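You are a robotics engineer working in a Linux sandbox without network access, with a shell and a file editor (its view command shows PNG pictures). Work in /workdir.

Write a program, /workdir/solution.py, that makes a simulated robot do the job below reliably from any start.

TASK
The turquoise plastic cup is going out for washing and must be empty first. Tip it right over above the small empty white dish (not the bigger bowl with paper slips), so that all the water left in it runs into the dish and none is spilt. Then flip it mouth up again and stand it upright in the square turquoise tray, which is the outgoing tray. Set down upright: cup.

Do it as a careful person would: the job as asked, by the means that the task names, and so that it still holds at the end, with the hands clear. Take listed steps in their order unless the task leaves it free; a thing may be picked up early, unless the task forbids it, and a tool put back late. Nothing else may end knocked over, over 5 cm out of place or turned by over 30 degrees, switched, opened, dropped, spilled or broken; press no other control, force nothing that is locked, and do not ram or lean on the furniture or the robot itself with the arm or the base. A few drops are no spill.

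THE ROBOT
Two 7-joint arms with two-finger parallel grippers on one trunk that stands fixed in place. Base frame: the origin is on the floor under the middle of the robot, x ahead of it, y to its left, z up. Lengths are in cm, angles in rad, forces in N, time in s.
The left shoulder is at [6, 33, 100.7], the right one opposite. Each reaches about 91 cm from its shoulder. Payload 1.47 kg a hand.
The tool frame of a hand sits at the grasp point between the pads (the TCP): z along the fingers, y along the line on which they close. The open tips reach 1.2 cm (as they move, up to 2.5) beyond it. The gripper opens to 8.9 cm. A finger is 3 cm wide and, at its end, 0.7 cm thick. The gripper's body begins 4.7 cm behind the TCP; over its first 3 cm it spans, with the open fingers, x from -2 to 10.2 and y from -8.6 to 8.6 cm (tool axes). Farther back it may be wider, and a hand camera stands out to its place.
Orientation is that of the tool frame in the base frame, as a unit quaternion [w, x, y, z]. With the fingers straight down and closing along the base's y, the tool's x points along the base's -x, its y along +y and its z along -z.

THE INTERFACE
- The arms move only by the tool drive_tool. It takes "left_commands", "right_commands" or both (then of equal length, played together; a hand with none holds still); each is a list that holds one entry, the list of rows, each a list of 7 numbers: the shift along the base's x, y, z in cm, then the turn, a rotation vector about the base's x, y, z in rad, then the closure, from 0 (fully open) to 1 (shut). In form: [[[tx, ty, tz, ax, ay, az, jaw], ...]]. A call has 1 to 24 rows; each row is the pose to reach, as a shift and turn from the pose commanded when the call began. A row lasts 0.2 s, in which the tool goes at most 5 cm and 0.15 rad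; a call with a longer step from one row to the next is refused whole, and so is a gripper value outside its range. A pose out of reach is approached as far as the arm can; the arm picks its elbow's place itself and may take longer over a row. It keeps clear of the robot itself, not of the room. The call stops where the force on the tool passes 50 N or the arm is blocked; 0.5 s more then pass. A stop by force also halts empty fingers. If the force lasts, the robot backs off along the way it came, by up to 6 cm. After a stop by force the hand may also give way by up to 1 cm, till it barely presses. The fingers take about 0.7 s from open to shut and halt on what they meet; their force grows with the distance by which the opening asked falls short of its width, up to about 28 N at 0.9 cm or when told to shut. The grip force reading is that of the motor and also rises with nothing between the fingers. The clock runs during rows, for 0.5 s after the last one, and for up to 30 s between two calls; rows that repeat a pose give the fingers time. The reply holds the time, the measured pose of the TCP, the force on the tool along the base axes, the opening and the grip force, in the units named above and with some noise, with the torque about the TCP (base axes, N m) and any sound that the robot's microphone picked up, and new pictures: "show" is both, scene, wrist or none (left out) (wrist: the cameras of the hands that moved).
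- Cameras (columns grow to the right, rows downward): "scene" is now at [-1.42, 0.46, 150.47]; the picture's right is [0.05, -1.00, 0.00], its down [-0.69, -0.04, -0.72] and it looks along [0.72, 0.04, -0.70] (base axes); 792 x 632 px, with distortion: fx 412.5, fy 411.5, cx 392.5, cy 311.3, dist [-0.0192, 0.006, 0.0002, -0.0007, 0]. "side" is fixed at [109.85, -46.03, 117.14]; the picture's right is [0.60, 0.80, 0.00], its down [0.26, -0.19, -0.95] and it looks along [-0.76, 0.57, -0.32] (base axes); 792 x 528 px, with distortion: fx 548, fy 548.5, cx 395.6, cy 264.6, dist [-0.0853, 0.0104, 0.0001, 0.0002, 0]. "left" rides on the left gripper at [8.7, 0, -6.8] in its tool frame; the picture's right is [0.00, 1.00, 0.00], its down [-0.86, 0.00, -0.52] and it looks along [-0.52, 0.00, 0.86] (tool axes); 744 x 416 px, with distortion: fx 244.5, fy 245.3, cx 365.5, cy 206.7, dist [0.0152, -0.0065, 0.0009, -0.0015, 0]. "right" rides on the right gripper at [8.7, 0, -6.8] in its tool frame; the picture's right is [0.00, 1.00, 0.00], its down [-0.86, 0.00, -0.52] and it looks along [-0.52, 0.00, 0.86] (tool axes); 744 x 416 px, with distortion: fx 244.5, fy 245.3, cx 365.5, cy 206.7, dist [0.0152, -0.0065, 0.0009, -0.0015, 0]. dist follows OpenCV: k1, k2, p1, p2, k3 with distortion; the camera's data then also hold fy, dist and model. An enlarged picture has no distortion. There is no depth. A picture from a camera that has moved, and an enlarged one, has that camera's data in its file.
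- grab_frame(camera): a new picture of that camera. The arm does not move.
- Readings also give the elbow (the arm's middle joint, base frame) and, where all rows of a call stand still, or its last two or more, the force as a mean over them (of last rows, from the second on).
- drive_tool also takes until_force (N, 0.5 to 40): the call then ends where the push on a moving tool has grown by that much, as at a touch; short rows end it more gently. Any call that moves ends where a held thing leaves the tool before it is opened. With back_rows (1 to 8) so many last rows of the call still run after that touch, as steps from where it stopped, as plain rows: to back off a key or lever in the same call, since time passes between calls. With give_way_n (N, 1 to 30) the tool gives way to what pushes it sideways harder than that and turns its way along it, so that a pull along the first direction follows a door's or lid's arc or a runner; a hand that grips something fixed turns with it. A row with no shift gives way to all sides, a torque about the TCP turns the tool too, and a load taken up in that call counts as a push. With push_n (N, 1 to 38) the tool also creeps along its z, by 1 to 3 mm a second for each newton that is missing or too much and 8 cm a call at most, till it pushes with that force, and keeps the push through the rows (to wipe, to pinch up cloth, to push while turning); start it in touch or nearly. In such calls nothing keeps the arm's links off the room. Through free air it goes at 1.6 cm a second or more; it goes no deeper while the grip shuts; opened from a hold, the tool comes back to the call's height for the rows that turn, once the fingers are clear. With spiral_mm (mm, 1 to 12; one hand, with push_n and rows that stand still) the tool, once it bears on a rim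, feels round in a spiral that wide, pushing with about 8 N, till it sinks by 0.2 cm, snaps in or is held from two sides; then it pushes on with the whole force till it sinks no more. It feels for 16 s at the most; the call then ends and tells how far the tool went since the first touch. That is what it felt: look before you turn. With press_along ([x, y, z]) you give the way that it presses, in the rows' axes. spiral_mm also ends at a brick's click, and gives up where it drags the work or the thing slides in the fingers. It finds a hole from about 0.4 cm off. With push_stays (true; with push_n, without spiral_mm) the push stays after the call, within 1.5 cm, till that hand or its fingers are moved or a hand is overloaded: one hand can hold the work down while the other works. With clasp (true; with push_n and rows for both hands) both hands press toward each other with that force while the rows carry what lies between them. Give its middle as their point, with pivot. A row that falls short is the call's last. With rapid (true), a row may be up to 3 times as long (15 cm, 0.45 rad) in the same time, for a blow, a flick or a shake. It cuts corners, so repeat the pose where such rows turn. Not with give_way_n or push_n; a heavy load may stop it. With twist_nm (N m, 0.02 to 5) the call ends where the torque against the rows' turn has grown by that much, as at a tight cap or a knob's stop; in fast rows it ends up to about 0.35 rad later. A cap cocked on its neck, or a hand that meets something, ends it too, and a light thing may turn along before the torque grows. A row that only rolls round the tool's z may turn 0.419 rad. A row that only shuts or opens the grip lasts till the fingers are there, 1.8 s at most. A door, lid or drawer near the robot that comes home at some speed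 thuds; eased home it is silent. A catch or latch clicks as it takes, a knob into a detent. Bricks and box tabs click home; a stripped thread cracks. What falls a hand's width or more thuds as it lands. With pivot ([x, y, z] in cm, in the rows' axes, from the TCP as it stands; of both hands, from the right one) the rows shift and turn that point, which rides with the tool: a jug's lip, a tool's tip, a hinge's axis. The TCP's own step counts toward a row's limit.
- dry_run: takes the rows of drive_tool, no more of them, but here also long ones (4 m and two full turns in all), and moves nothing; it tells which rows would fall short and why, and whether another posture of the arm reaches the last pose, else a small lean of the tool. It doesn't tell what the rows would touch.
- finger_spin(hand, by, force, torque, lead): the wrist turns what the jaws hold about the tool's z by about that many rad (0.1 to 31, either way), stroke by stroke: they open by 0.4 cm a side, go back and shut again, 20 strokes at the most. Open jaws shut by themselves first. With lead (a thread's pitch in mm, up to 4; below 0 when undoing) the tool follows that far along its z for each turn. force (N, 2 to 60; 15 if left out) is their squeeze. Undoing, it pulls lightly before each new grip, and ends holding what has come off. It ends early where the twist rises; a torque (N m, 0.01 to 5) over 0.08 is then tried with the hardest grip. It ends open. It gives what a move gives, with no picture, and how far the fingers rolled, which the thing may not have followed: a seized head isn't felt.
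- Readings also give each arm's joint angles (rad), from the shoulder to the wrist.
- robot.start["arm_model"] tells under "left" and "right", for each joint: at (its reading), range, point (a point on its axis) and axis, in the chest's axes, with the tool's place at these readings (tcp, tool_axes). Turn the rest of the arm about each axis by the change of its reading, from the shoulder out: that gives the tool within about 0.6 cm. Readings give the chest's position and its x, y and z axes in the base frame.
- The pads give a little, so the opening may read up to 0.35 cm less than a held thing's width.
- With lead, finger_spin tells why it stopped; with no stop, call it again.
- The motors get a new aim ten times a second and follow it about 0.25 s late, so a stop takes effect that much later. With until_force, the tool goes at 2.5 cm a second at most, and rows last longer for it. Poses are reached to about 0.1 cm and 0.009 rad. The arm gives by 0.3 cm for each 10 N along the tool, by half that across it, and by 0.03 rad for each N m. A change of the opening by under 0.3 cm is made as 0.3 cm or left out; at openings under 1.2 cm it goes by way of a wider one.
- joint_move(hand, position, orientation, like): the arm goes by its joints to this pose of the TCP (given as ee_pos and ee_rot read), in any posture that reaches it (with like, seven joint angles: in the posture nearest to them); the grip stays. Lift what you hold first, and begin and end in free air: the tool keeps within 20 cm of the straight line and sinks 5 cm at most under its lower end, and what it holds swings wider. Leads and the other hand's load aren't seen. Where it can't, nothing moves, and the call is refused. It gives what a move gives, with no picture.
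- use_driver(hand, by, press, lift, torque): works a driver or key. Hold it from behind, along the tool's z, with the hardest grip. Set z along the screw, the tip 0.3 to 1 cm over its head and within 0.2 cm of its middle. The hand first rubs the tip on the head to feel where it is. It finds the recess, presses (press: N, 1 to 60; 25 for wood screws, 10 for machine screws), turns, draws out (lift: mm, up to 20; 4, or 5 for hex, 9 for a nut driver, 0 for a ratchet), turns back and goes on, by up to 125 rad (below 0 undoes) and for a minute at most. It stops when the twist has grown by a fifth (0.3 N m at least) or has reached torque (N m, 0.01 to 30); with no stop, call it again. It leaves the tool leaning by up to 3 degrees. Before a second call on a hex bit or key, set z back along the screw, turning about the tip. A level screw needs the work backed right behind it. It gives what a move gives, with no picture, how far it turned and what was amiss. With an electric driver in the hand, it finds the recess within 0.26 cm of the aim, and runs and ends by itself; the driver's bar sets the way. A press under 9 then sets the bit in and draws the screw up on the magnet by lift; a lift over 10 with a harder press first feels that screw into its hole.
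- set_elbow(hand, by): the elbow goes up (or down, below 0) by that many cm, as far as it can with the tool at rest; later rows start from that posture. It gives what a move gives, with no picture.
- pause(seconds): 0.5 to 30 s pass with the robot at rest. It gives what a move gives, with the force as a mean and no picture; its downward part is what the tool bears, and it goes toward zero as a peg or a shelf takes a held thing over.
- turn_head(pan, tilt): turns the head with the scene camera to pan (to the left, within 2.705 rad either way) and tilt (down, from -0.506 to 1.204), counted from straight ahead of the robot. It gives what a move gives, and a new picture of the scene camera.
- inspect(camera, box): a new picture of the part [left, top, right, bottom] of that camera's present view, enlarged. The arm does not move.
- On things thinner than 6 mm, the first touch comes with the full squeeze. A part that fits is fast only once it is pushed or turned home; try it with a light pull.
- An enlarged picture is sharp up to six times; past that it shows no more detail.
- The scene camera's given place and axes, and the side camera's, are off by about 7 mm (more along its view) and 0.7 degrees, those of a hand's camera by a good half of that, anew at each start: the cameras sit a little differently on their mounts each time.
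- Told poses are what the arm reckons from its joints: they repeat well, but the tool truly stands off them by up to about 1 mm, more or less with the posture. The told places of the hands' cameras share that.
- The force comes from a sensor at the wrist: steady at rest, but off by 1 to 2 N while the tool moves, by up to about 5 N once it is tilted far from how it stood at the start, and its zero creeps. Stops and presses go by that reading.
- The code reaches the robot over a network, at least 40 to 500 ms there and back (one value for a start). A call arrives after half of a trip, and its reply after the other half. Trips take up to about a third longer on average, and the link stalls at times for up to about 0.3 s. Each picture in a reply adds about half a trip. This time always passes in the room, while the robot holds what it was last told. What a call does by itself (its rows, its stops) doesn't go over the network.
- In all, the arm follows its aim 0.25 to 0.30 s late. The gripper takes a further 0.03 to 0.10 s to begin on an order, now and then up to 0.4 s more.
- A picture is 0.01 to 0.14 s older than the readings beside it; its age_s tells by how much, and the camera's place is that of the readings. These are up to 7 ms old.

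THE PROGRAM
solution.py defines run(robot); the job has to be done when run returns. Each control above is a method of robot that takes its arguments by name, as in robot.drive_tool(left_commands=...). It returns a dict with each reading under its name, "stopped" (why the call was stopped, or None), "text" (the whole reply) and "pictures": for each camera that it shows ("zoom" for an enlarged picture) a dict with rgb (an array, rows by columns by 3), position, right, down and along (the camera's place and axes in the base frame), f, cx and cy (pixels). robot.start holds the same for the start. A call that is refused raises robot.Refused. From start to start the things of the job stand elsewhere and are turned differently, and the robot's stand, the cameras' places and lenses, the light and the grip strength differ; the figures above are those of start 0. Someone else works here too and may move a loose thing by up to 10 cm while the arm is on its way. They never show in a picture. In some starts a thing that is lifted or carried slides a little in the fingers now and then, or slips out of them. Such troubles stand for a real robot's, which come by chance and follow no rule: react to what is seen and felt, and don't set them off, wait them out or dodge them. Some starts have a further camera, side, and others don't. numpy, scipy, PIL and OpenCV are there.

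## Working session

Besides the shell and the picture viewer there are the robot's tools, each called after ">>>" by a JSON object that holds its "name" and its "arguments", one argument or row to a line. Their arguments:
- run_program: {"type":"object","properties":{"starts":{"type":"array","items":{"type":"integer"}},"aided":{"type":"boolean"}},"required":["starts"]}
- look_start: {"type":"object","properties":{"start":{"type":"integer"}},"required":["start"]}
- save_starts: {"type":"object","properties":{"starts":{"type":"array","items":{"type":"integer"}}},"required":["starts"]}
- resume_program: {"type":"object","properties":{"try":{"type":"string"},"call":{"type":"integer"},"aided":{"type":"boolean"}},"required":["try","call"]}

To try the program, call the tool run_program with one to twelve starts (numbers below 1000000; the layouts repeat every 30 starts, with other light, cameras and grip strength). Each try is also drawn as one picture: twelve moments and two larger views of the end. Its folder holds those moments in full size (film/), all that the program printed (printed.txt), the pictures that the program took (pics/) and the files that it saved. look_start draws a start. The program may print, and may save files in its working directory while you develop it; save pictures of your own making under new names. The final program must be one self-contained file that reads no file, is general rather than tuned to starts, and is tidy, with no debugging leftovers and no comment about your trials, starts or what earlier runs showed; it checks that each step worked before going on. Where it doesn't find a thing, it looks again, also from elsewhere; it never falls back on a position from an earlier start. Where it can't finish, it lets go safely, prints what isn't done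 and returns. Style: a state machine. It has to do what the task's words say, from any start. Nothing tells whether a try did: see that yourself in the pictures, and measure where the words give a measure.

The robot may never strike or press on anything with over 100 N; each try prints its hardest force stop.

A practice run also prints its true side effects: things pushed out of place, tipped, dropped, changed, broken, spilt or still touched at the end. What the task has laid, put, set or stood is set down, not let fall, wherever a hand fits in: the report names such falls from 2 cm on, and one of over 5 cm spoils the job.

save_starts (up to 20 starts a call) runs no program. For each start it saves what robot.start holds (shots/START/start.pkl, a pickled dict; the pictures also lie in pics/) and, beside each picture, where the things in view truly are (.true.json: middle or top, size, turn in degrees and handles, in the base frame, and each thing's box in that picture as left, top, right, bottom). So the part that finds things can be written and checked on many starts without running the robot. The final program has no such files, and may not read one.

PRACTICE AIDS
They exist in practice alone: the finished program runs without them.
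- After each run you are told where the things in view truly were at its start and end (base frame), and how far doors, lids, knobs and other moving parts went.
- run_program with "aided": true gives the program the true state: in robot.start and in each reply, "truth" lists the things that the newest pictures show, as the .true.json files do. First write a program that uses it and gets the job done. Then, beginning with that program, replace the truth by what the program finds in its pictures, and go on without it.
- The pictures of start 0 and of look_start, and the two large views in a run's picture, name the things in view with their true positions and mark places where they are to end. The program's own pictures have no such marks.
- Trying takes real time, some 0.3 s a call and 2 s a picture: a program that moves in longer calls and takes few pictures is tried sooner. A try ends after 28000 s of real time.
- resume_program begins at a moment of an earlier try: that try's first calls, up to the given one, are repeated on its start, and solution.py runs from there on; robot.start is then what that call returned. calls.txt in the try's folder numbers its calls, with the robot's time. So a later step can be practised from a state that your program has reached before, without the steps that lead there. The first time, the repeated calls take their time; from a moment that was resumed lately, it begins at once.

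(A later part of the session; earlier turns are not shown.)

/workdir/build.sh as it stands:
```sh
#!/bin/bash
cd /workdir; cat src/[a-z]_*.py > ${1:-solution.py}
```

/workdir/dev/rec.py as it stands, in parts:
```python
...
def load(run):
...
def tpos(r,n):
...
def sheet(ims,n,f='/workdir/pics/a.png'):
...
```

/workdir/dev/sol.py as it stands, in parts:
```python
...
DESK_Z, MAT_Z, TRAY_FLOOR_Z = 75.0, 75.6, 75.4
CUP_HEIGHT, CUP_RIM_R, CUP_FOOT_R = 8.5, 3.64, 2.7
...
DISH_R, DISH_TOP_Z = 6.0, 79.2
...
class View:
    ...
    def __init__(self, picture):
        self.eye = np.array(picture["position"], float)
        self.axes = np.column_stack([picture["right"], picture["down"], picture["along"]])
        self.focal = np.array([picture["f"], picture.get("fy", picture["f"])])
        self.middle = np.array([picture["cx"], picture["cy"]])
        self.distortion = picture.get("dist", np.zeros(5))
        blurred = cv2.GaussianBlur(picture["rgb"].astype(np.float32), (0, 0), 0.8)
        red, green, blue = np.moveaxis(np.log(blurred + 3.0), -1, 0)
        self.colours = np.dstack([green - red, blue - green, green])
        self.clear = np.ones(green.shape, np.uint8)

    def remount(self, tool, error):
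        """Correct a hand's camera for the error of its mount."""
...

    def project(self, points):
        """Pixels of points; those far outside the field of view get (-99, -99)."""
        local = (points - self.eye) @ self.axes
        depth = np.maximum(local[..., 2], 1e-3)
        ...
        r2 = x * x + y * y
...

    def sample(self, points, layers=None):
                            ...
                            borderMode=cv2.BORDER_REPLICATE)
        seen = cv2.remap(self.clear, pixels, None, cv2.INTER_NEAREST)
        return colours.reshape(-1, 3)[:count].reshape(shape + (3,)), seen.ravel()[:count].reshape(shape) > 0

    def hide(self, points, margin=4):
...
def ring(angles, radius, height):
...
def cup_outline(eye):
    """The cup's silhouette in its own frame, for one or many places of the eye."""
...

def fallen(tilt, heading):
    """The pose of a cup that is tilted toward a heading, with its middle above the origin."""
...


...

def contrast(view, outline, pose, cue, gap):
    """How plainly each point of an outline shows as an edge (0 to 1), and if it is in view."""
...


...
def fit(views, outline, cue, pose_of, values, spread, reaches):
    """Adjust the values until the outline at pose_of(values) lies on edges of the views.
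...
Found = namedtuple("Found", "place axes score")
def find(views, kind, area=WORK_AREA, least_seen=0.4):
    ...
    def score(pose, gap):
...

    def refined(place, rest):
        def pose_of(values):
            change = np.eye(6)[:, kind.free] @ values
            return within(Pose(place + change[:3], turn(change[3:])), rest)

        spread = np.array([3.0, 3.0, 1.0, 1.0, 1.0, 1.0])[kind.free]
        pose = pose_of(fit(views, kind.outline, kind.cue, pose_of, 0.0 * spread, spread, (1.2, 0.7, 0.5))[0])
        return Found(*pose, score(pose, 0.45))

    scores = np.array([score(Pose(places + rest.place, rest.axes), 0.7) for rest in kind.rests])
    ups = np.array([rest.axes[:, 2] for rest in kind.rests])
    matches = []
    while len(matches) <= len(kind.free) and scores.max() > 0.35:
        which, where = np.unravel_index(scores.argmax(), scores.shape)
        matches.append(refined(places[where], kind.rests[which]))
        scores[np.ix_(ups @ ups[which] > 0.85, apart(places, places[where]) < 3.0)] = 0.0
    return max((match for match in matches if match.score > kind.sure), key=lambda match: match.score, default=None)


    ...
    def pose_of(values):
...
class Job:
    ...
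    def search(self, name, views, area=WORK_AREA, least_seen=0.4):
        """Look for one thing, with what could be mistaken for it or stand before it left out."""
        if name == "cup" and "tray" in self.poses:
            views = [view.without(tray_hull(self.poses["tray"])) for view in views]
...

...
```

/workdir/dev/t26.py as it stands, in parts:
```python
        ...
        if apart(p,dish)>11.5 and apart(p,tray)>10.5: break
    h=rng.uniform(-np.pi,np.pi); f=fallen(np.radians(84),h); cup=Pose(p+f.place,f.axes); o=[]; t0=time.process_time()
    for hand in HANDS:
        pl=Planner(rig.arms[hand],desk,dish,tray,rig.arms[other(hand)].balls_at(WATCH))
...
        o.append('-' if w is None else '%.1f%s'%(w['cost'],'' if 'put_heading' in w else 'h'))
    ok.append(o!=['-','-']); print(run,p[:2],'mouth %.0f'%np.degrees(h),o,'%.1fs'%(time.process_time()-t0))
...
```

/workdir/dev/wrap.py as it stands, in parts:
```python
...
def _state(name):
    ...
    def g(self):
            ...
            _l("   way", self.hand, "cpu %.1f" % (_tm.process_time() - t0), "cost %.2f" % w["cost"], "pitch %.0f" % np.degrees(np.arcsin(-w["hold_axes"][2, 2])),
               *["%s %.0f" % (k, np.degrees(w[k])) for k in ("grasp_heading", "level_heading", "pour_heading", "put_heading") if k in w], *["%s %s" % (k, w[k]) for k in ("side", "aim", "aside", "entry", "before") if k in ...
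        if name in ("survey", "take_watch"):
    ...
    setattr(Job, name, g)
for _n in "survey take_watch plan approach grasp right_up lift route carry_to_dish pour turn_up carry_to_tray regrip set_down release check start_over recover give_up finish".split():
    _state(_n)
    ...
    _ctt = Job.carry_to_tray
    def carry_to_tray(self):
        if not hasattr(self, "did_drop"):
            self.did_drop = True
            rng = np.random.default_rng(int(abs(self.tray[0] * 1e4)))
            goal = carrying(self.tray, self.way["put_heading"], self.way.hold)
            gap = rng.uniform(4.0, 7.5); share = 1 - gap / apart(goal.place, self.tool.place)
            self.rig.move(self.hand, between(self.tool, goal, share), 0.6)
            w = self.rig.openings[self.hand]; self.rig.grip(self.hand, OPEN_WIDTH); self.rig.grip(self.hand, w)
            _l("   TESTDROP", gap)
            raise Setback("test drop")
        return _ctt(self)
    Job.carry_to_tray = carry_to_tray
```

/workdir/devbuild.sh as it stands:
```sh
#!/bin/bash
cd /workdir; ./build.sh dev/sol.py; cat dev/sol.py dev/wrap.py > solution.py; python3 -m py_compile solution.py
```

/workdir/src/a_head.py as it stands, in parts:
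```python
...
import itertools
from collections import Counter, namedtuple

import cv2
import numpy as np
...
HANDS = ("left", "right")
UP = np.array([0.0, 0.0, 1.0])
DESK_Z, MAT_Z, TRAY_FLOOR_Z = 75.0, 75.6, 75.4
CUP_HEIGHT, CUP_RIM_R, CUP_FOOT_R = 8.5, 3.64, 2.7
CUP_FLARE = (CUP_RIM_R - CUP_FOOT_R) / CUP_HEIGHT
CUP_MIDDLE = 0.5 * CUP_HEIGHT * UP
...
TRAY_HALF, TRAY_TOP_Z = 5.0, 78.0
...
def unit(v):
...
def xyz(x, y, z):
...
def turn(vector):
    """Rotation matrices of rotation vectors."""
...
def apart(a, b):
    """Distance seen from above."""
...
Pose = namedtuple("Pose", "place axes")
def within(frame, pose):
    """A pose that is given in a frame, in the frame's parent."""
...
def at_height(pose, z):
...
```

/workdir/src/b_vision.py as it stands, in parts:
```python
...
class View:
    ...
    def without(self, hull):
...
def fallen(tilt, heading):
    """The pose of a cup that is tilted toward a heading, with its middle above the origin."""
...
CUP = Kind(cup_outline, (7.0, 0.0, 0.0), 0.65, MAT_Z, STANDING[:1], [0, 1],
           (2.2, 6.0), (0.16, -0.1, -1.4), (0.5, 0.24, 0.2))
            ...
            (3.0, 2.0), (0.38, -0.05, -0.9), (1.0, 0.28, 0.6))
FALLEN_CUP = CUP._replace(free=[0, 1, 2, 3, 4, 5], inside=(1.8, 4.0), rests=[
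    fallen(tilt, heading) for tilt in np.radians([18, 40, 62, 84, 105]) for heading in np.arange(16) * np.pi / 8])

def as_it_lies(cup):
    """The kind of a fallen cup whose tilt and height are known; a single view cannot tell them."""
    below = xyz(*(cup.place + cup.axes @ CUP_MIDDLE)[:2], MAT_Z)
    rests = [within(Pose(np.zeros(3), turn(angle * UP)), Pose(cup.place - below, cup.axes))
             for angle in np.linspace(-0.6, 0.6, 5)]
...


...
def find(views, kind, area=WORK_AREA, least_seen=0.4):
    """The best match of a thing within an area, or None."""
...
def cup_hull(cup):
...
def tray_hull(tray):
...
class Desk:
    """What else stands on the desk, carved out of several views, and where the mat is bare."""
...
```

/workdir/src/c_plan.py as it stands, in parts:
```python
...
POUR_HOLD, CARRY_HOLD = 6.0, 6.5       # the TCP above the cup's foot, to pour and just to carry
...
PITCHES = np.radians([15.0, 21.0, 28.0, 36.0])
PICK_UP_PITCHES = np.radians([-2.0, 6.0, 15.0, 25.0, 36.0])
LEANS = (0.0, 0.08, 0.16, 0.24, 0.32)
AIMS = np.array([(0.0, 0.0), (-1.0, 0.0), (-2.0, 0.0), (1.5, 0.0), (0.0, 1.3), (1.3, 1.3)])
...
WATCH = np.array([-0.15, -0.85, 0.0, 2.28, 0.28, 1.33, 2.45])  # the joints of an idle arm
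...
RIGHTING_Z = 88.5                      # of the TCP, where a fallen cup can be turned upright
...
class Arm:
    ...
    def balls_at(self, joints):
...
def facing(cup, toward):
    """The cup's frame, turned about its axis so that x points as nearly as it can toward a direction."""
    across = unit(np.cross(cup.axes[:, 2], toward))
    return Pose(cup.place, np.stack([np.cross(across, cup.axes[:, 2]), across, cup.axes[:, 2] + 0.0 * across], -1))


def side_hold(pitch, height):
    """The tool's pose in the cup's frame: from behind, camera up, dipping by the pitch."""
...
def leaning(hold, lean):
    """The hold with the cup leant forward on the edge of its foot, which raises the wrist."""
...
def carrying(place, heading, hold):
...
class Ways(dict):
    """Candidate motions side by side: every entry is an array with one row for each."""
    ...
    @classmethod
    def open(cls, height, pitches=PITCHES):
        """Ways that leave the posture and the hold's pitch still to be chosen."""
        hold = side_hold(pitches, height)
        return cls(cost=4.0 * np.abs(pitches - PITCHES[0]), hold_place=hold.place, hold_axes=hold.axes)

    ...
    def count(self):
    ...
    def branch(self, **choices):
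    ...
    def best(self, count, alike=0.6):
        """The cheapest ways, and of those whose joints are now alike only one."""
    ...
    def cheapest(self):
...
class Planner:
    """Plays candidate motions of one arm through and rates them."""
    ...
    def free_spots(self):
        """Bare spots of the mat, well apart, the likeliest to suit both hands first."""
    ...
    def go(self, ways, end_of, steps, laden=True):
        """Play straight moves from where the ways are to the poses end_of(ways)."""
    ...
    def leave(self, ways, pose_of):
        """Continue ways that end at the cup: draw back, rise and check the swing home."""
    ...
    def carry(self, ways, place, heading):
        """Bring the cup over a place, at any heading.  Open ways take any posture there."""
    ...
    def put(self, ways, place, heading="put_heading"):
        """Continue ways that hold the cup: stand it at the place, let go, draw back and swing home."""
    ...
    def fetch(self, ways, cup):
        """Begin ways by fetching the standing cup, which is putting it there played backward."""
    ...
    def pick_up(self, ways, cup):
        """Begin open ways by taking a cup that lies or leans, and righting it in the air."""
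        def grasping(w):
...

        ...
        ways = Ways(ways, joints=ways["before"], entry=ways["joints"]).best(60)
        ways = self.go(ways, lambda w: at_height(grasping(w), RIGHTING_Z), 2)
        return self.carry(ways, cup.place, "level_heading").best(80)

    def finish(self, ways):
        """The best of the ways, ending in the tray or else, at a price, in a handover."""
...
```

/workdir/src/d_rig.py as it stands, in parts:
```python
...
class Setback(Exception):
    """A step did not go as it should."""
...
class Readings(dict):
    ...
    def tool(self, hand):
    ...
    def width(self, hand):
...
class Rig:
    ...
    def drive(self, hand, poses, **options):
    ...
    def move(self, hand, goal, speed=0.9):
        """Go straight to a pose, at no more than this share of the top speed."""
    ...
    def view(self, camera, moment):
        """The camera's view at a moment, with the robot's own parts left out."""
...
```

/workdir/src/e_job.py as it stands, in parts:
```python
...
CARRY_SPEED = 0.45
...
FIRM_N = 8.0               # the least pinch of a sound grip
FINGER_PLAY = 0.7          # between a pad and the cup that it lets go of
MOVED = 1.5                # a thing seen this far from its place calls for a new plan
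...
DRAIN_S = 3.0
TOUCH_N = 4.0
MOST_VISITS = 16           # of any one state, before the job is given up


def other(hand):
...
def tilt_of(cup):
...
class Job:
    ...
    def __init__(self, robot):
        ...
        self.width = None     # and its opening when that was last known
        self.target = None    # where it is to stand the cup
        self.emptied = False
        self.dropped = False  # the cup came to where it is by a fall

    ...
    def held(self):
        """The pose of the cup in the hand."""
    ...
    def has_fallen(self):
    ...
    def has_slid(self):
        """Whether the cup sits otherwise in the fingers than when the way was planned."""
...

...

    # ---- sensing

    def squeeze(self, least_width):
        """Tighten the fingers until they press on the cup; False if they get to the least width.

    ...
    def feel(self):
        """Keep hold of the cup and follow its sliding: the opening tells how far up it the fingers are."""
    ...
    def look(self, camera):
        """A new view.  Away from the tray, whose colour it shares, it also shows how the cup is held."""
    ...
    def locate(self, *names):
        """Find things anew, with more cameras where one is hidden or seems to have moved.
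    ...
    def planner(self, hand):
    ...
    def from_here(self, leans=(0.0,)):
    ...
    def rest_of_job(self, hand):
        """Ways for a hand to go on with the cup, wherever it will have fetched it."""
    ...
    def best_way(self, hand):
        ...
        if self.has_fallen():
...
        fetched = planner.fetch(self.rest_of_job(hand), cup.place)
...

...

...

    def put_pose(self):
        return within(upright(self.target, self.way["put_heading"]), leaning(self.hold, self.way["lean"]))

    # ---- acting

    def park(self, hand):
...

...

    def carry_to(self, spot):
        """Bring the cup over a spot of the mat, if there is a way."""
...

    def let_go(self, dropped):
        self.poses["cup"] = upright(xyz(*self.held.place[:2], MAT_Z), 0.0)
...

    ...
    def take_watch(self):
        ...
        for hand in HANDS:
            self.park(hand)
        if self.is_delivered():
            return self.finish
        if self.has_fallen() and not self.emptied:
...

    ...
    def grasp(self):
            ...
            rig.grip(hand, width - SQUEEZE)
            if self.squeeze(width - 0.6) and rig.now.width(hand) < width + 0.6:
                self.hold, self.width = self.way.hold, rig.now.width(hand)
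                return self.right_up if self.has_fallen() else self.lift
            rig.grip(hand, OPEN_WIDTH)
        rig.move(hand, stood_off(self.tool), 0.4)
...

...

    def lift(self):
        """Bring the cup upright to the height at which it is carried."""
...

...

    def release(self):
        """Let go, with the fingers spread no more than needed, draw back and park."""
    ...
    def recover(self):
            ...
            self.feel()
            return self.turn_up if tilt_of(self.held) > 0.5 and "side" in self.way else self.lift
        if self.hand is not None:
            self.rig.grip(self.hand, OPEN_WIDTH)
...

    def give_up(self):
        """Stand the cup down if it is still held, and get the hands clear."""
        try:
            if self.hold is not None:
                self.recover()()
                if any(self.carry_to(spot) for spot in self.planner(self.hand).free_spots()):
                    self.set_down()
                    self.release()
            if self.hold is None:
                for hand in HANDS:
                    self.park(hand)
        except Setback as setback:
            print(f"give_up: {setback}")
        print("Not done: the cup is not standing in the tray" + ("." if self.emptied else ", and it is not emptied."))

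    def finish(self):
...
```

View /workdir/runs/015_start39/film.png

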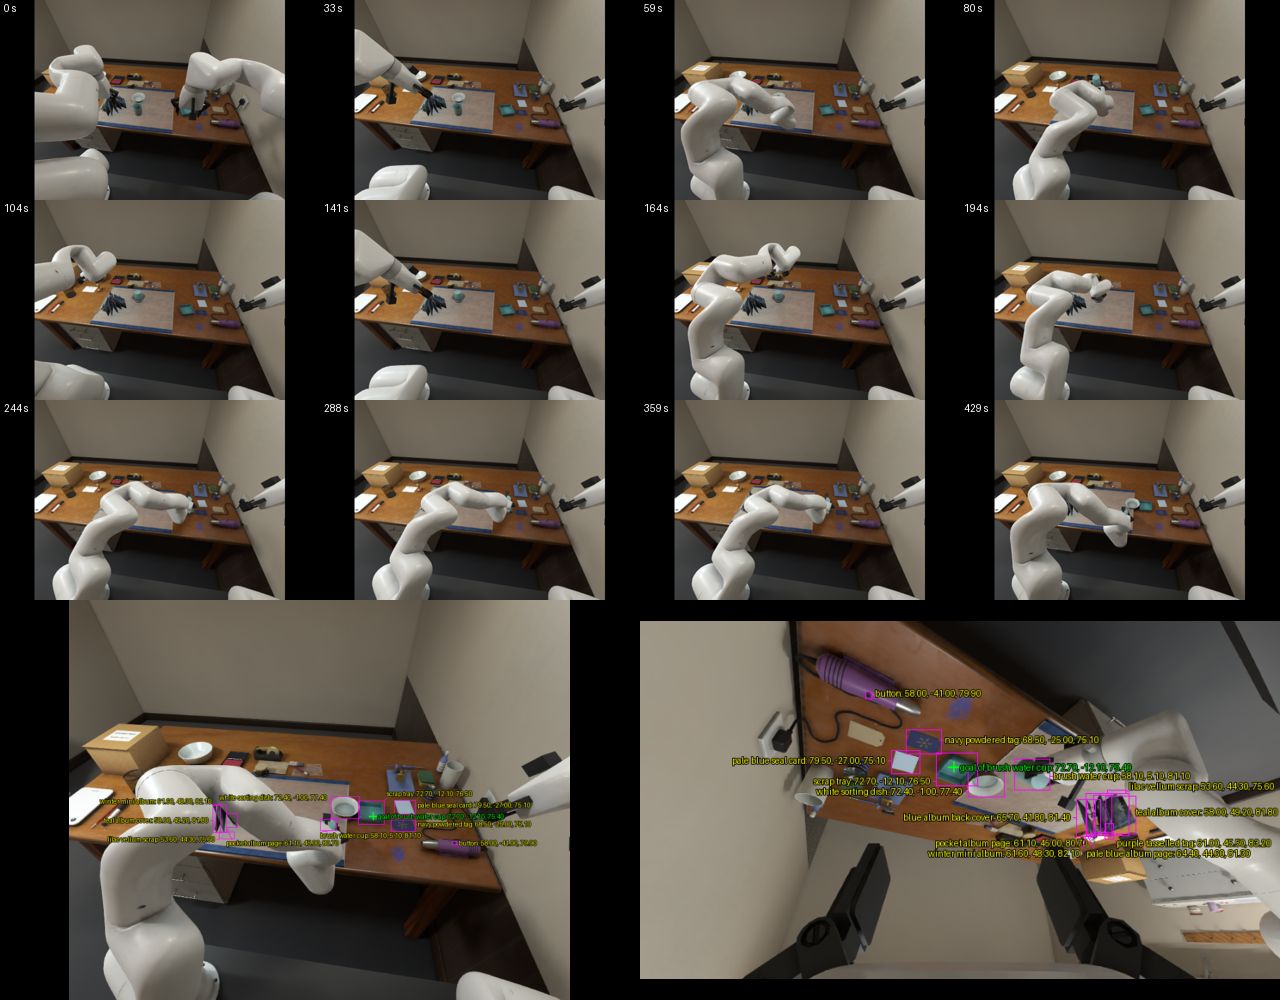

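```bash
cd /workdir && cp -r src dev/src_v4 && cat > dev/ed.py <<'E'
def sub(f,a,b):
    s=open(f).read(); assert s.count(a)==1,(f,a,s.count(a)); open(f,'w').write(s.replace(a,b))
def cut(f,a,b,new):
    s=open(f).read(); i=s.index(a); j=s.index(b,i); open(f,'w').write(s[:i]+new+s[j:])
H,V,P,R,J=['/workdir/src/'+n for n in ('a_head.py','b_vision.py','c_plan.py','d_rig.py','e_job.py')]
E
cd dev && python3 - <<'E'
from ed import *
cut(V,'FALLEN_CUP = ','\n\n\ndef as_it_lies','''FALLEN_CUP = CUP._replace(free=[0, 1, 2, 3, 4, 5], inside=(1.8, 4.0), rests=[fallen(np.pi, 0.0)] + [
    fallen(tilt, heading) for tilt in np.radians([18, 40, 62, 84, 105, 130, 155])
    for heading in np.arange(16) * np.pi / 8])''')
sub(P,'''PICK_UP_PITCHES = np.radians([-2.0, 6.0, 15.0, 25.0, 36.0])
''','''PICK_UP_PITCHES = np.radians([-2.0, 6.0, 15.0, 25.0, 36.0, 48.0])
FOOT, MOUTH = Pose(np.zeros(3), np.eye(3)), Pose(CUP_HEIGHT * UP, turn(xyz(np.pi, 0, 0)))  # the cup's ends
''')
sub(P,'''    across = unit(np.cross(cup.axes[:, 2], toward))
    return Pose(cup.place, np.stack([np.cross(across, cup.axes[:, 2]), across, cup.axes[:, 2] + 0.0 * across], -1))
''','''    axis = cup.axes[..., 2]
    across = unit(np.cross(axis, toward))
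    return Pose(cup.place, np.stack(np.broadcast_arrays(np.cross(across, axis), across, axis), -1))


def lying(spot, heading):
    """The frame of a cup that lies on its side at a spot, with x downward."""
    cup = fallen(np.arctan2(1.0, CUP_FLARE), heading)
    return facing(Pose(spot + cup.place, cup.axes), -UP)
''')
sub(P,'''    def open(cls, height, pitches=PITCHES):
        """Ways that leave the posture and the hold's pitch still to be chosen."""
        hold = side_hold(pitches, height)
''','''    def open(cls, height, pitches=PITCHES, end=FOOT):
        """Ways whose posture and pitch are still open, with the hold this far from an end of the cup."""
        hold = within(end, side_hold(pitches, height))
''')
sub(P,'''taking a cup that lies or leans, and righting it in the air."""''','''taking a fallen cup and raising it as it is."""''')
sub(P,'''        ways = self.go(ways, lambda w: at_height(grasping(w), RIGHTING_Z), 2)
        return self.carry(ways, cup.place, "level_heading").best(80)
''','''        return self.go(ways, lambda w: at_height(grasping(w), RIGHTING_Z), 2)

    def right_up(self, cup):
        """The best way to pick up a fallen cup, turn it upright in the air and go on."""
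        ways = self.pick_up(Ways.open(POUR_HOLD, PICK_UP_PITCHES), cup)
        return self.finish(self.carry(ways, cup.place, "level_heading").best(80))

    def lay_down(self, cup):
        """The best way to take a fallen cup by its foot end and lay it on its side within easy reach."""
        def laying(w):
            return within(lying(w["spot"], w["lay_heading"]), w.hold)

        ways = self.pick_up(Ways.open(POUR_HOLD, PICK_UP_PITCHES, MOUTH), cup).best(20)
        ways = ways.branch(spot=np.reshape(self.free_spots(), (-1, 3)), lay_heading=np.arange(12) * np.pi / 6)
        ways["cost"] = ways["cost"] + 0.2 * ways["spot"][:, 0] + np.cos(ways["lay_heading"])
        ways = self.go(ways, lambda w: at_height(laying(w), RIGHTING_Z), 12)
        return self.leave(self.go(ways, laying, 2), laying).cheapest()
''')
sub(J,'''        self.target = None    # where it is to stand the cup
''','')
sub(J,'''            return planner.finish(planner.pick_up(Ways.open(POUR_HOLD, PICK_UP_PITCHES), cup))''','''            return planner.right_up(cup) or planner.lay_down(cup)''')
cut(J,'    def put_pose(self):','    # ---- acting','')
cut(J,'    def carry_to(self, spot):','    def let_go','''    def bring_over(self, place, speed):
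        """Bring the cup, as it now sits in the fingers, over the place where it is to stand."""
        hold = leaning(self.hold, self.way["lean"])
        self.rig.move(self.hand, carrying(place, self.way["put_heading"], hold), speed)

    def carry_to_mat(self, spots):
        """Bring the cup over the first of the spots to which there is a way; False if there is none."""
        for spot in spots:
            way = self.planner(self.hand).put(self.from_here(LEANS), spot).cheapest()
            if way is not None:
                self.way = way
                self.bring_over(spot, CARRY_SPEED)
                self.look(self.hand)
                self.bring_over(spot, 0.3)
                return True
        return False

    def lower(self):
        """Go straight down until the cup is felt to touch.  Returns how far above the mat it then is."""
        def gap():
            return cup_hull(self.held)[:, 2].min() - MAT_Z

        depths = gap() - np.r_[np.linspace(gap(), min(gap(), 1.2), 8)[1:], np.linspace(1.0, -2.0, 16)]
        poses = [Pose(self.tool.place - depth * UP, self.tool.axes) for depth in np.maximum(depths, 0.0)]
        touched = self.rig.drive(self.hand, poses, until_force=TOUCH_N)
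        self.feel()
        if not touched:
            raise Setback("the cup did not touch down")
        return gap()

''')
sub(J,'''            if self.squeeze(width - 0.6) and rig.now.width(hand) < width + 0.6:
                self.hold, self.width = self.way.hold, rig.now.width(hand)
                return self.right_up if self.has_fallen() else self.lift
''','''            if self.squeeze(width - WIDTH_ERROR) and rig.now.width(hand) < width + WIDTH_ERROR:
                self.hold, self.width = self.way.hold, rig.now.width(hand)
                return self.raising()
''')
sub(J,'''FINGER_PLAY = ''','''WIDTH_ERROR = 0.38         # the opening on a cup that is held as planned is right to within this
FINGER_PLAY = ''')
sub(J,'''TOUCH_N = 4.0
''','''TOUCH_N = 4.0
ON_RIM = 1.2               # a cup that touches this far above the mat has met the tray's rim
''')
sub(J,'''    # ---- sensing
''','''    def raising(self):
        """The state that raises the held cup, by the kind of way that was planned."""
        if "lay_heading" in self.way:
            return self.lay_down
        if "level_heading" in self.way:
            return self.right_up
        return self.turn_up if "side" in self.way and tilt_of(self.held) > 0.5 else self.lift

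    # ---- sensing
''')
sub(J,'''    def lift(self):''','''    def lay_down(self):
        """Raise the fallen cup and bring it over the mat, turned so that it can be picked up better."""
        laying = within(lying(self.way["spot"], self.way["lay_heading"]), self.hold)
        self.rig.move(self.hand, at_height(self.tool, RIGHTING_Z), CARRY_SPEED)
        self.rig.move(self.hand, at_height(laying, RIGHTING_Z))
        self.rig.move(self.hand, at_height(laying, laying.place[2] + 3.0))
        return self.set_down

    def lift(self):''')
cut(J,'    def carry_to_tray(self):','    def release(self):','''    def carry_to_tray(self):
        self.bring_over(self.tray, CARRY_SPEED)
        tray, = self.locate("tray")
        if (tray or 0.0) > MOVED or self.has_slid():
            return self.route
        self.bring_over(self.tray, 0.3)
        return self.set_down

    def regrip(self):
        """Carry the cup to a bare spot of the mat from which a new hold, by either hand, can do the rest."""
        rests = {hand: self.rest_of_job(hand) for hand in HANDS}
        if self.carry_to_mat(spot for spot in self.planner(self.hand).free_spots()
                             if any(self.planner(hand).fetch(rests[hand], spot).count for hand in HANDS)):
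            return self.set_down
        print("There is no spot on the mat from which the cup can go on.")
        return self.give_up

    def set_down(self):
        """Lower the cup until it rests.  If it meets the tray's rim, it is taken anew from the mat."""
        if self.lower() > ON_RIM and apart(self.held.place, self.tray) < 2 * TRAY_HALF:
            self.lift()
            return self.regrip
        return self.release

''')
sub(J,'''        self.park(hand)
        return self.check
''','''        self.park(hand)
        return self.survey if self.has_fallen() else self.check
''')
sub(J,'''            return self.turn_up if tilt_of(self.held) > 0.5 and "side" in self.way else self.lift
''','''            return self.raising()
''')
cut(J,'    def give_up(self):','        print("Not done','''    def give_up(self):
        """Put the cup down if it is still held, and get the hands clear, whichever of the steps fail."""
        def to_mat():
            self.raising()()
            if not self.has_fallen():
                self.carry_to_mat(self.planner(self.hand).free_spots())

        for step in (to_mat, self.lower, self.release):
            with suppress(Setback):
                if self.hold is not None:
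                    step()
        for hand in HANDS:
            with suppress(Setback):
                self.park(hand)
''')
sub(H,'''from collections import Counter, namedtuple
''','''from collections import Counter, namedtuple
from contextlib import suppress
''')
sub('wrap.py','grasp right_up lift','grasp right_up lay_down lift')
sub('wrap.py','"level_heading", ','"level_heading", "lay_heading", ')
sub('wrap.py','"aside", ','"aside", "spot", ')
s=open('t26.py').read().replace("w=pl.finish(pl.pick_up(Ways.open(POUR_HOLD,PICK_UP_PITCHES),cup))","w=pl.right_up(cup) or pl.lay_down(cup)").replace("'' if 'put_heading' in w else 'h'","'' if 'put_heading' in w else 'L' if 'spot' in w else 'h'"); open('t26.py','w').write(s)
E
cd ..; ./devbuild.sh; cat > dev/t28.py <<'E'
from rec import *
# re-identify the cup on the recorded later surveys
for run in sys.argv[1:]:
    rig,d=load(run); R=d['rec']; idx=[i for i,r in enumerate(R) if r['state']=='survey']
    groups=[g for g in np.split(idx,np.where(np.diff(idx)>1)[0]+1)][1:]
    for g in groups:
        rs=[R[i] for i in g[:4]]; views=[view(rig,r) for r in rs]; tray=Pose(*rs[-1]['poses']['tray']); t=rs[-1]['truth']['cup']
        views=[v.without(tray_hull(tray)) for v in views]; t0=time.process_time()
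        f=find(views,FALLEN_CUP); u=find(views,CUP)
        print(run,'true',t['centre'],t['tilt'],'| est',f and (f.place+f.axes@CUP_MIDDLE,round(np.degrees(tilt_of(f))),round(f.score,2)),'| upright',u and (u.place[:2],round(u.score,2)),'%.1fs'%(time.process_time()-t0))
        if f and tilt_of(f)>0.25:
            desk=Desk.__new__(Desk); desk.__dict__.update(d['desk'])
            for hand in HANDS:
                t0=time.process_time(); pl=Planner(rig.arms[hand],desk,rs[-1]['places']['dish'],tray.place,rig.arms[other(hand)].balls_at(WATCH)); w=pl.right_up(f) or pl.lay_down(f)
                print('   ',hand,w and {k:np.round(w[k],2) for k in('cost','spot','lay_heading','level_heading','entry') if k in w},'%.1fs'%(time.process_time()-t0))
E
cd dev; python3 t28.py 015_start39 015_start41 015_start8 012_start41 012_start39 012_start35
```

```text
015_start39 true [76.1, 29.3, 80.3] 180 | est (array([75.03, 28.93, 81.64]), 170, np.float64(0.82)) | upright None 2.6s
    left {'cost': np.float64(12.32), 'spot': array([57. ,  5. , 75.6]), 'lay_heading': np.float64(4.19), 'entry': array([ 0.78,  0.82, -0.47,  1.07, -0.85,  1.46,  1.66])} 3.8s
    right None 1.5s
015_start41 true [74.4, -26.4, 78.4] 85 | est (array([ 74.27, -26.55,  78.51]), 84, np.float64(0.87)) | upright None 2.5s
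    left None 0.2s
    right {'cost': np.float64(6.97), 'level_heading': np.float64(-0.61), 'entry': array([-0.2 ,  0.74,  0.56,  0.88, -0.37,  1.43,  0.67])} 0.4s
015_start8 true [69.2, -1.9, 78.8] 85 | est (array([69.32, -1.88, 78.71]), 84, np.float64(0.98)) | upright None 1.7s
    left {'cost': np.float64(2.18), 'level_heading': np.float64(-0.99), 'entry': array([ 0.72,  0.48, -0.35,  1.3 ,  0.32,  1.07, -2.44])} 1.4s
    right {'cost': np.float64(3.39), 'level_heading': np.float64(0.76), 'entry': array([-0.03,  0.76,  1.16,  1.21, -1.13,  1.51, -2.53])} 1.1s
012_start41 true [63.7, -0.1, 78.8] 85 | est (array([63.85, -0.35, 78.65]), 82, np.float64(0.98)) | upright None 2.2s
    left {'cost': np.float64(2.49), 'level_heading': np.float64(-1.44), 'entry': array([ 0.18,  0.37,  0.34,  1.42,  0.08,  1.14, -2.67])} 1.3s
    right {'cost': np.float64(2.84), 'level_heading': np.float64(1.01), 'entry': array([ 0.98,  0.61, -0.43,  1.07, -0.15,  1.43, -2.54])} 1.1s
012_start39 true [75.4, 30.2, 80.3] 0 | est (array([74.61, 30.09, 82.17]), 165, np.float64(0.77)) | upright (array([75.36, 30.2 ]), np.float64(0.69)) 2.6s
    left {'cost': np.float64(12.36), 'spot': array([57. , 14. , 75.6]), 'lay_heading': np.float64(4.19), 'entry': array([ 0.78,  0.84, -0.36,  1.22, -1.24,  1.58,  1.88])} 3.4s
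    right None 1.1s
012_start35 true [68.6, -14.4, 79.6] 8 | est (array([ 68.77, -14.56,  79.18]), 10, np.float64(0.98)) | upright (array([ 68.34, -14.03]), np.float64(0.8)) 2.9s
```

```bash
cd /workdir/dev && cat > t29.py <<'E'
from rec import *
ims=[]
for run in sys.argv[1:]:
    rig,d=load(run); R=d['rec']; idx=[i for i,r in enumerate(R) if r['state']=='survey']
    for g in [g for g in np.split(idx,np.where(np.diff(idx)>1)[0]+1)][1:2]:
        rs=[R[i] for i in g[:4]]; views=[view(rig,r) for r in rs]; tray=Pose(*rs[-1]['poses']['tray'])
        f=find([v.without(tray_hull(tray)) for v in views],FALLEN_CUP)
        for v in views:
            sc=4; big=cv2.resize(v.rgb,None,fx=sc,fy=sc,interpolation=cv2.INTER_CUBIC)
            if f:
                sh=cup_outline((v.eye-f.place)@f.axes)
                for u in v.project(f.place+sh.points@f.axes.T): cv2.circle(big,tuple(((u+0.5)*sc).round().astype(int)),2,(255,255,0),-1)
            u=(v.project(tpos(rs[-1],'cup'))*sc).round().astype(int); big=np.pad(big,((600,600),(600,600),(0,0))); u=np.clip(u,-300,[big.shape[1]-900,big.shape[0]-900])+600
            h=170; ims.append(big[u[1]-h:u[1]+h,u[0]-h:u[0]+h])
sheet(ims,4)
E
python3 t29.py 015_start39 012_start39 015_start41
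```

```text
(no output)
```

View /workdir/pics/a.png

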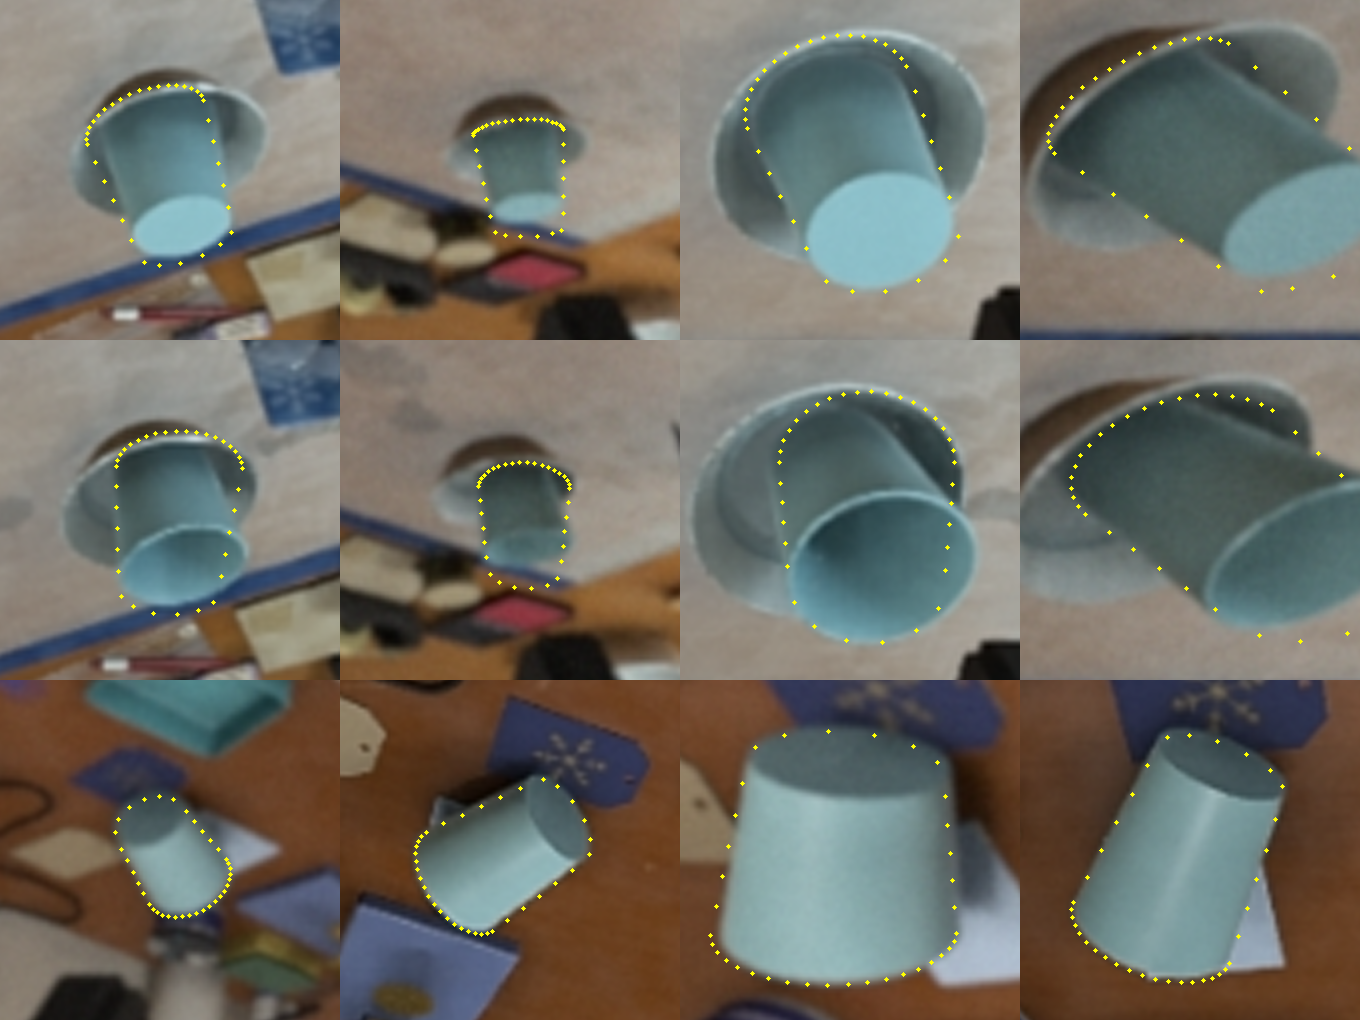

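```bash
cd /workdir/dev && python3 - <<'E'
from ed import *
sub(V,'''        self.clear = np.ones(green.shape, np.uint8)
''','''        self.clear = np.ones(green.shape, np.uint8)
        self.dish = None
''')
sub(V,'''    def project(self, points):''','''    def outside(self, dish):
        """The view that takes all within the dish as hidden by its wall."""
        view = copy.copy(self)
        view.dish = dish
        return view

    def project(self, points):''')
sub(V,'''        seen = cv2.remap(self.clear, pixels, None, cv2.INTER_NEAREST)
        return colours.reshape(-1, 3)[:count].reshape(shape + (3,)), seen.ravel()[:count].reshape(shape) > 0
''','''        seen = cv2.remap(self.clear, pixels, None, cv2.INTER_NEAREST).ravel()[:count].reshape(shape) > 0
        if self.dish is not None:
            seen &= (apart(points, self.dish) > DISH_R + 1.0) | (points[..., 2] > DISH_TOP_Z)
        return colours.reshape(-1, 3)[:count].reshape(shape + (3,)), seen
''')
sub(J,'''        if name == "cup" and "tray" in self.poses:''','''        if name == "cup" and "dish" in self.poses:
            views = [view.outside(self.dish) for view in views]
        if name == "cup" and "tray" in self.poses:''')
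for f in('t28.py','t29.py'):
    s=open(f).read().replace("v.without(tray_hull(tray))","v.without(tray_hull(tray)).outside(rs[-1]['places']['dish'])"); open(f,'w').write(s)
E
../devbuild.sh; python3 t28.py 015_start39 012_start39 012_start35| grep -v "^  "; python3 t29.py 015_start39 012_start39
```

```text
015_start39 true [76.1, 29.3, 80.3] 180 | est (array([74.94, 28.44, 82.17]), 158, np.float64(0.73)) | upright None 2.7s
012_start39 true [75.4, 30.2, 80.3] 0 | est (array([75.16, 30.38, 80.4 ]), 7, np.float64(0.78)) | upright (array([75.42, 30.2 ]), np.float64(0.72)) 3.2s
012_start35 true [68.6, -14.4, 79.6] 8 | est (array([ 68.77, -14.56,  79.18]), 10, np.float64(0.98)) | upright (array([ 68.34, -14.03]), np.float64(0.8)) 2.5s
```

```bash
cd /workdir/dev && cp sol.py sol_old.py && python3 - <<'E'
from ed import *
cut(V,'def fallen(tilt, heading):','def contrast(view,','''def turned(heading=0.0):
    """The pose of a thing that stands at the origin."""
    return Pose(xyz(0.0 * heading, 0, 0), turn(xyz(0, 0, heading)))


def fallen(tilt_x, tilt_y):
    """The pose of a cup that rests with this tilt toward x and y, its middle above the origin."""
    axes = turn(xyz(-tilt_y, tilt_x, 0))
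    rise, spread = CUP_MIDDLE[2] * axes[..., 2, 2], np.hypot(axes[..., 0, 2], axes[..., 1, 2])
    height = np.maximum(CUP_FOOT_R * spread + rise, CUP_RIM_R * spread - rise)
    return Pose(xyz(0, 0, height) - axes @ CUP_MIDDLE, axes)


# cue: weights of the colours whose sum drops by 1 or more from the thing to what is round it.
# sure: the score that a match needs.  rest: its pose about a point at the height foot_z, from
# some angles.  guesses: such angles to begin with.  inside: radius and height of a ring within
# the outline.  least, most: bounds of the colour on that ring, counted from the mat's.
Kind = namedtuple("Kind", "outline cue sure foot_z rest guesses inside least most")
CUP = Kind(cup_outline, (7.0, 0.0, 0.0), 0.65, MAT_Z, turned, [()],
           (2.2, 6.0), (0.16, -0.1, -1.4), (0.5, 0.24, 0.2))
DISH = Kind(dish_outline, (5.0, 0.0, 2.5), 0.5, MAT_Z, turned, [()],
            (3.8, 3.6), (0.04, -0.02, -0.1), (0.26, 0.18, 0.8))
TRAY = Kind(tray_outline, (3.0, 0.0, 0.0), 0.6, DESK_Z, turned, np.arange(8)[:, None] * np.pi / 16,
            (3.0, 2.0), (0.38, -0.05, -0.9), (1.0, 0.28, 0.6))
FALLEN_CUP = CUP._replace(foot_z=TRAY_FLOOR_Z, rest=fallen, inside=(1.8, 4.4), guesses=np.concatenate(
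    [ring(np.arange(count) * 2 * np.pi / count, np.radians(tilt), 0.0)[0][:, :2]
     for tilt, count in ((0, 1), (18, 8), (40, 12), (62, 16), (84, 16), (108, 16), (135, 12), (160, 8), (179, 1))]))


def as_it_lies(cup):
    """The kind of a fallen cup whose tilt is known; a single view cannot tell it."""
    below = xyz(*(cup.place + cup.axes @ CUP_MIDDLE)[:2], FALLEN_CUP.foot_z)
    return FALLEN_CUP._replace(rest=lambda heading: within(turned(heading), Pose(cup.place - below, cup.axes)),
                               guesses=np.linspace(-0.6, 0.6, 5)[:, None])


''')
cut(V,'    def refined(place, rest):','    return max((match','''    def pose_of(values):
        return within(Pose(xyz(values[0], values[1], kind.foot_z), np.eye(3)), kind.rest(*values[2:]))

    rests = [kind.rest(*angles) for angles in kind.guesses]
    scores = np.array([score(Pose(places + rest.place, rest.axes), 0.7) for rest in rests])
    ups = np.array([rest.axes[:, 2] for rest in rests])
    matches = []
    while len(matches) < 3 + len(rests) // 15 and scores.max() > 0.35:
        which, where = np.unravel_index(scores.argmax(), scores.shape)
        values = np.r_[places[where, :2], kind.guesses[which]]
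        spread = np.r_[3.0, 3.0, np.ones(len(values) - 2)]
        pose = pose_of(fit(views, kind.outline, kind.cue, pose_of, values, spread, (1.2, 0.7, 0.5))[0])
        matches.append(Found(*pose, score(pose, 0.45)))
        scores[np.ix_(ups @ ups[which] > 0.85, apart(places, places[where]) < 3.0)] = 0.0
''')
sub(P,'''    cup = fallen(np.arctan2(1.0, CUP_FLARE), heading)
''','''    tilt = np.arctan2(1.0, CUP_FLARE)
    cup = fallen(tilt * np.cos(heading), tilt * np.sin(heading))
''')
s=open('t26.py').read().replace("fallen(np.radians(84),h)","fallen(1.466*np.cos(h),1.466*np.sin(h))"); open('t26.py','w').write(s)
E
../devbuild.sh; python3 t28.py 015_start39 012_start39 012_start35 015_start41 015_start8 012_start41| grep -v "^  "; cat t25.py
```

```text
015_start39 true [76.1, 29.3, 80.3] 180 | est (array([75.59, 29.59, 80.4 ]), 166, np.float64(0.75)) | upright None 2.8s
012_start39 true [75.4, 30.2, 80.3] 0 | est (array([75.23, 30.27, 79.98]), 8, np.float64(0.76)) | upright (array([75.42, 30.2 ]), np.float64(0.72)) 2.9s
012_start35 true [68.6, -14.4, 79.6] 8 | est (array([ 68.25, -14.73,  79.93]), 7, np.float64(0.82)) | upright (array([ 68.34, -14.03]), np.float64(0.8)) 2.9s
015_start41 true [74.4, -26.4, 78.4] 85 | est (array([ 74.25, -26.52,  78.55]), 84, np.float64(0.88)) | upright None 2.4s
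015_start8 true [69.2, -1.9, 78.8] 85 | est (array([69.59, -2.51, 78.7 ]), 82, np.float64(0.86)) | upright None 1.7s
012_start41 true [63.7, -0.1, 78.8] 85 | est (array([63.85, -0.32, 78.69]), 82, np.float64(0.98)) | upright None 2.0s
from rec import *
import sol_old
R={}
for run in sorted(glob.glob('/workdir/runs/00[789]_start*')):
    run=run.split('/')[-1]; rig,d=load(run); rec=d['rec']
    tr=rec[4]['truth']['tray']; hull=tray_hull(Pose(tpos(rec[4],'tray'),turn(np.radians(tr['yaw'])*UP)))
    sets=[('survey',rec[:4],0.4)]+[('watch',[r],0.4) for r in rec[4:7]]+[('appr%d'%i,[r],0.55) for i,r in enumerate([r for r in rec if r['state']=='approach' and r['camera']==r['hand']][:2])]+[('check',[r for r in rec if r['state']=='check'][:2],0.55)]
    for tag,rs,ls in sets:
        if not rs: continue
        vs=[view(rig,r).without(hull) for r in rs]; t=tpos(rs[-1],'cup')
        for nm,m in (('old',sol_old),('new',sol)):
            t0=time.process_time(); f=m.find(vs,m.CUP,WORK_AREA,ls)
            R.setdefault((tag,nm),[]).append([np.nan]*3 if f is None else [apart(f.place,t),f.score,time.process_time()-t0])
        if tag=='survey':
            t0=time.process_time(); f=find(vs,FALLEN_CUP,WORK_AREA,ls)
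            R.setdefault((tag,'fallen'),[]).append([np.nan]*5 if f is None else [np.linalg.norm(f.place+f.axes@CUP_MIDDLE-t),f.score,time.process_time()-t0,np.degrees(np.arccos(f.axes[2,2])),f.score-R[tag,'new'][-1][1]])
for k,v in R.items():
    v=np.array(v); print(k,len(v),'none',np.isnan(v[:,0]).sum(),'mean',np.nanmean(v,0),'max',np.nanmax(v,0),'min score %.2f'%np.nanmin(v[:,1]))
rig,d=load('010_start26'); rs=[r for r in d['rec'] if r['state']=='survey'][4:8]; r=rs[-1]
hull=tray_hull(Pose(tpos(r,'tray'),turn(np.radians(r['truth']['tray']['yaw'])*UP)))
vs=[view(rig,r).without(hull) for r in rs]; f=find(vs,FALLEN_CUP); print(f.place+f.axes@CUP_MIDDLE,f.axes[:,2],f.score,r['truth']['cup'])
```

```bash
cd /workdir/dev && sed -i 's/values, spread, (1.2, 0.7, 0.5))/values, spread, (1.2, 1.0, 0.7, 0.5))/' ../src/b_vision.py && ../devbuild.sh && (python3 t28.py 015_start39 012_start39 012_start35 015_start41 015_start8 012_start41| grep -v "^  ") & sleep 3; cd /workdir/dev; python3 t25.py; wait
```

```text
015_start39 true [76.1, 29.3, 80.3] 180 | est (array([75.65, 29.54, 80.33]), 168, np.float64(0.76)) | upright None 3.4s
012_start39 true [75.4, 30.2, 80.3] 0 | est (array([75.3 , 30.35, 80.  ]), 9, np.float64(0.77)) | upright (array([75.42, 30.19]), np.float64(0.72)) 3.4s
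012_start35 true [68.6, -14.4, 79.6] 8 | est (array([ 68.3 , -13.77,  80.39]), 25, np.float64(0.82)) | upright (array([ 68.34, -14.05]), np.float64(0.8)) 2.8s
015_start41 true [74.4, -26.4, 78.4] 85 | est (array([ 74.26, -26.52,  78.55]), 84, np.float64(0.88)) | upright None 4.0s
015_start8 true [69.2, -1.9, 78.8] 85 | est (array([69.37, -1.9 , 78.66]), 82, np.float64(0.98)) | upright None 2.0s
012_start41 true [63.7, -0.1, 78.8] 85 | est (array([63.86, -0.31, 78.7 ]), 81, np.float64(0.98)) | upright None 2.6s
('survey', 'old') 28 none 0 mean [0.28 0.87 0.21] max [0.62 0.96 0.4 ] min score 0.78
('survey', 'new') 28 none 0 mean [0.28 0.87 0.25] max [0.61 0.96 0.47] min score 0.78
('survey', 'fallen') 28 none 0 mean [0.31 0.87 2.11 2.   0.  ] max [0.61 0.96 3.57 8.82 0.03] min score 0.77
('watch', 'old') 84 none 1 mean [0.85 0.85 0.1 ] max [3.32 0.95 0.16] min score 0.66
('watch', 'new') 84 none 1 mean [0.85 0.85 0.13] max [3.3  0.95 0.22] min score 0.65
('appr0', 'old') 28 none 2 mean [0.29 0.8  0.08] max [0.64 0.94 0.14] min score 0.68
('appr0', 'new') 28 none 1 mean [0.32 0.79 0.1 ] max [1.27 0.94 0.19] min score 0.65
('appr1', 'old') 28 none 0 mean [0.35 0.85 0.09] max [0.91 0.95 0.15] min score 0.70
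('appr1', 'new') 28 none 0 mean [0.35 0.85 0.12] max [0.91 0.95 0.18] min score 0.70
('check', 'old') 26 none 3 mean [1.52 0.86 0.13] max [27.08  0.95  0.21] min score 0.68
('check', 'new') 26 none 3 mean [1.52 0.86 0.16] max [27.08  0.95  0.29] min score 0.67
[ 60.84 -11.86  78.59] [ 0.89 -0.45  0.1 ] 0.9066540170716096 {'name': 'brush water cup', 'centre': [61.1, -11.8, 78.2], 'size': [7.2, 7.0, 8.5], 'yaw': -124.0, 'tilt': 85, 'foot_top_z': [74.3, 82.1]}
```

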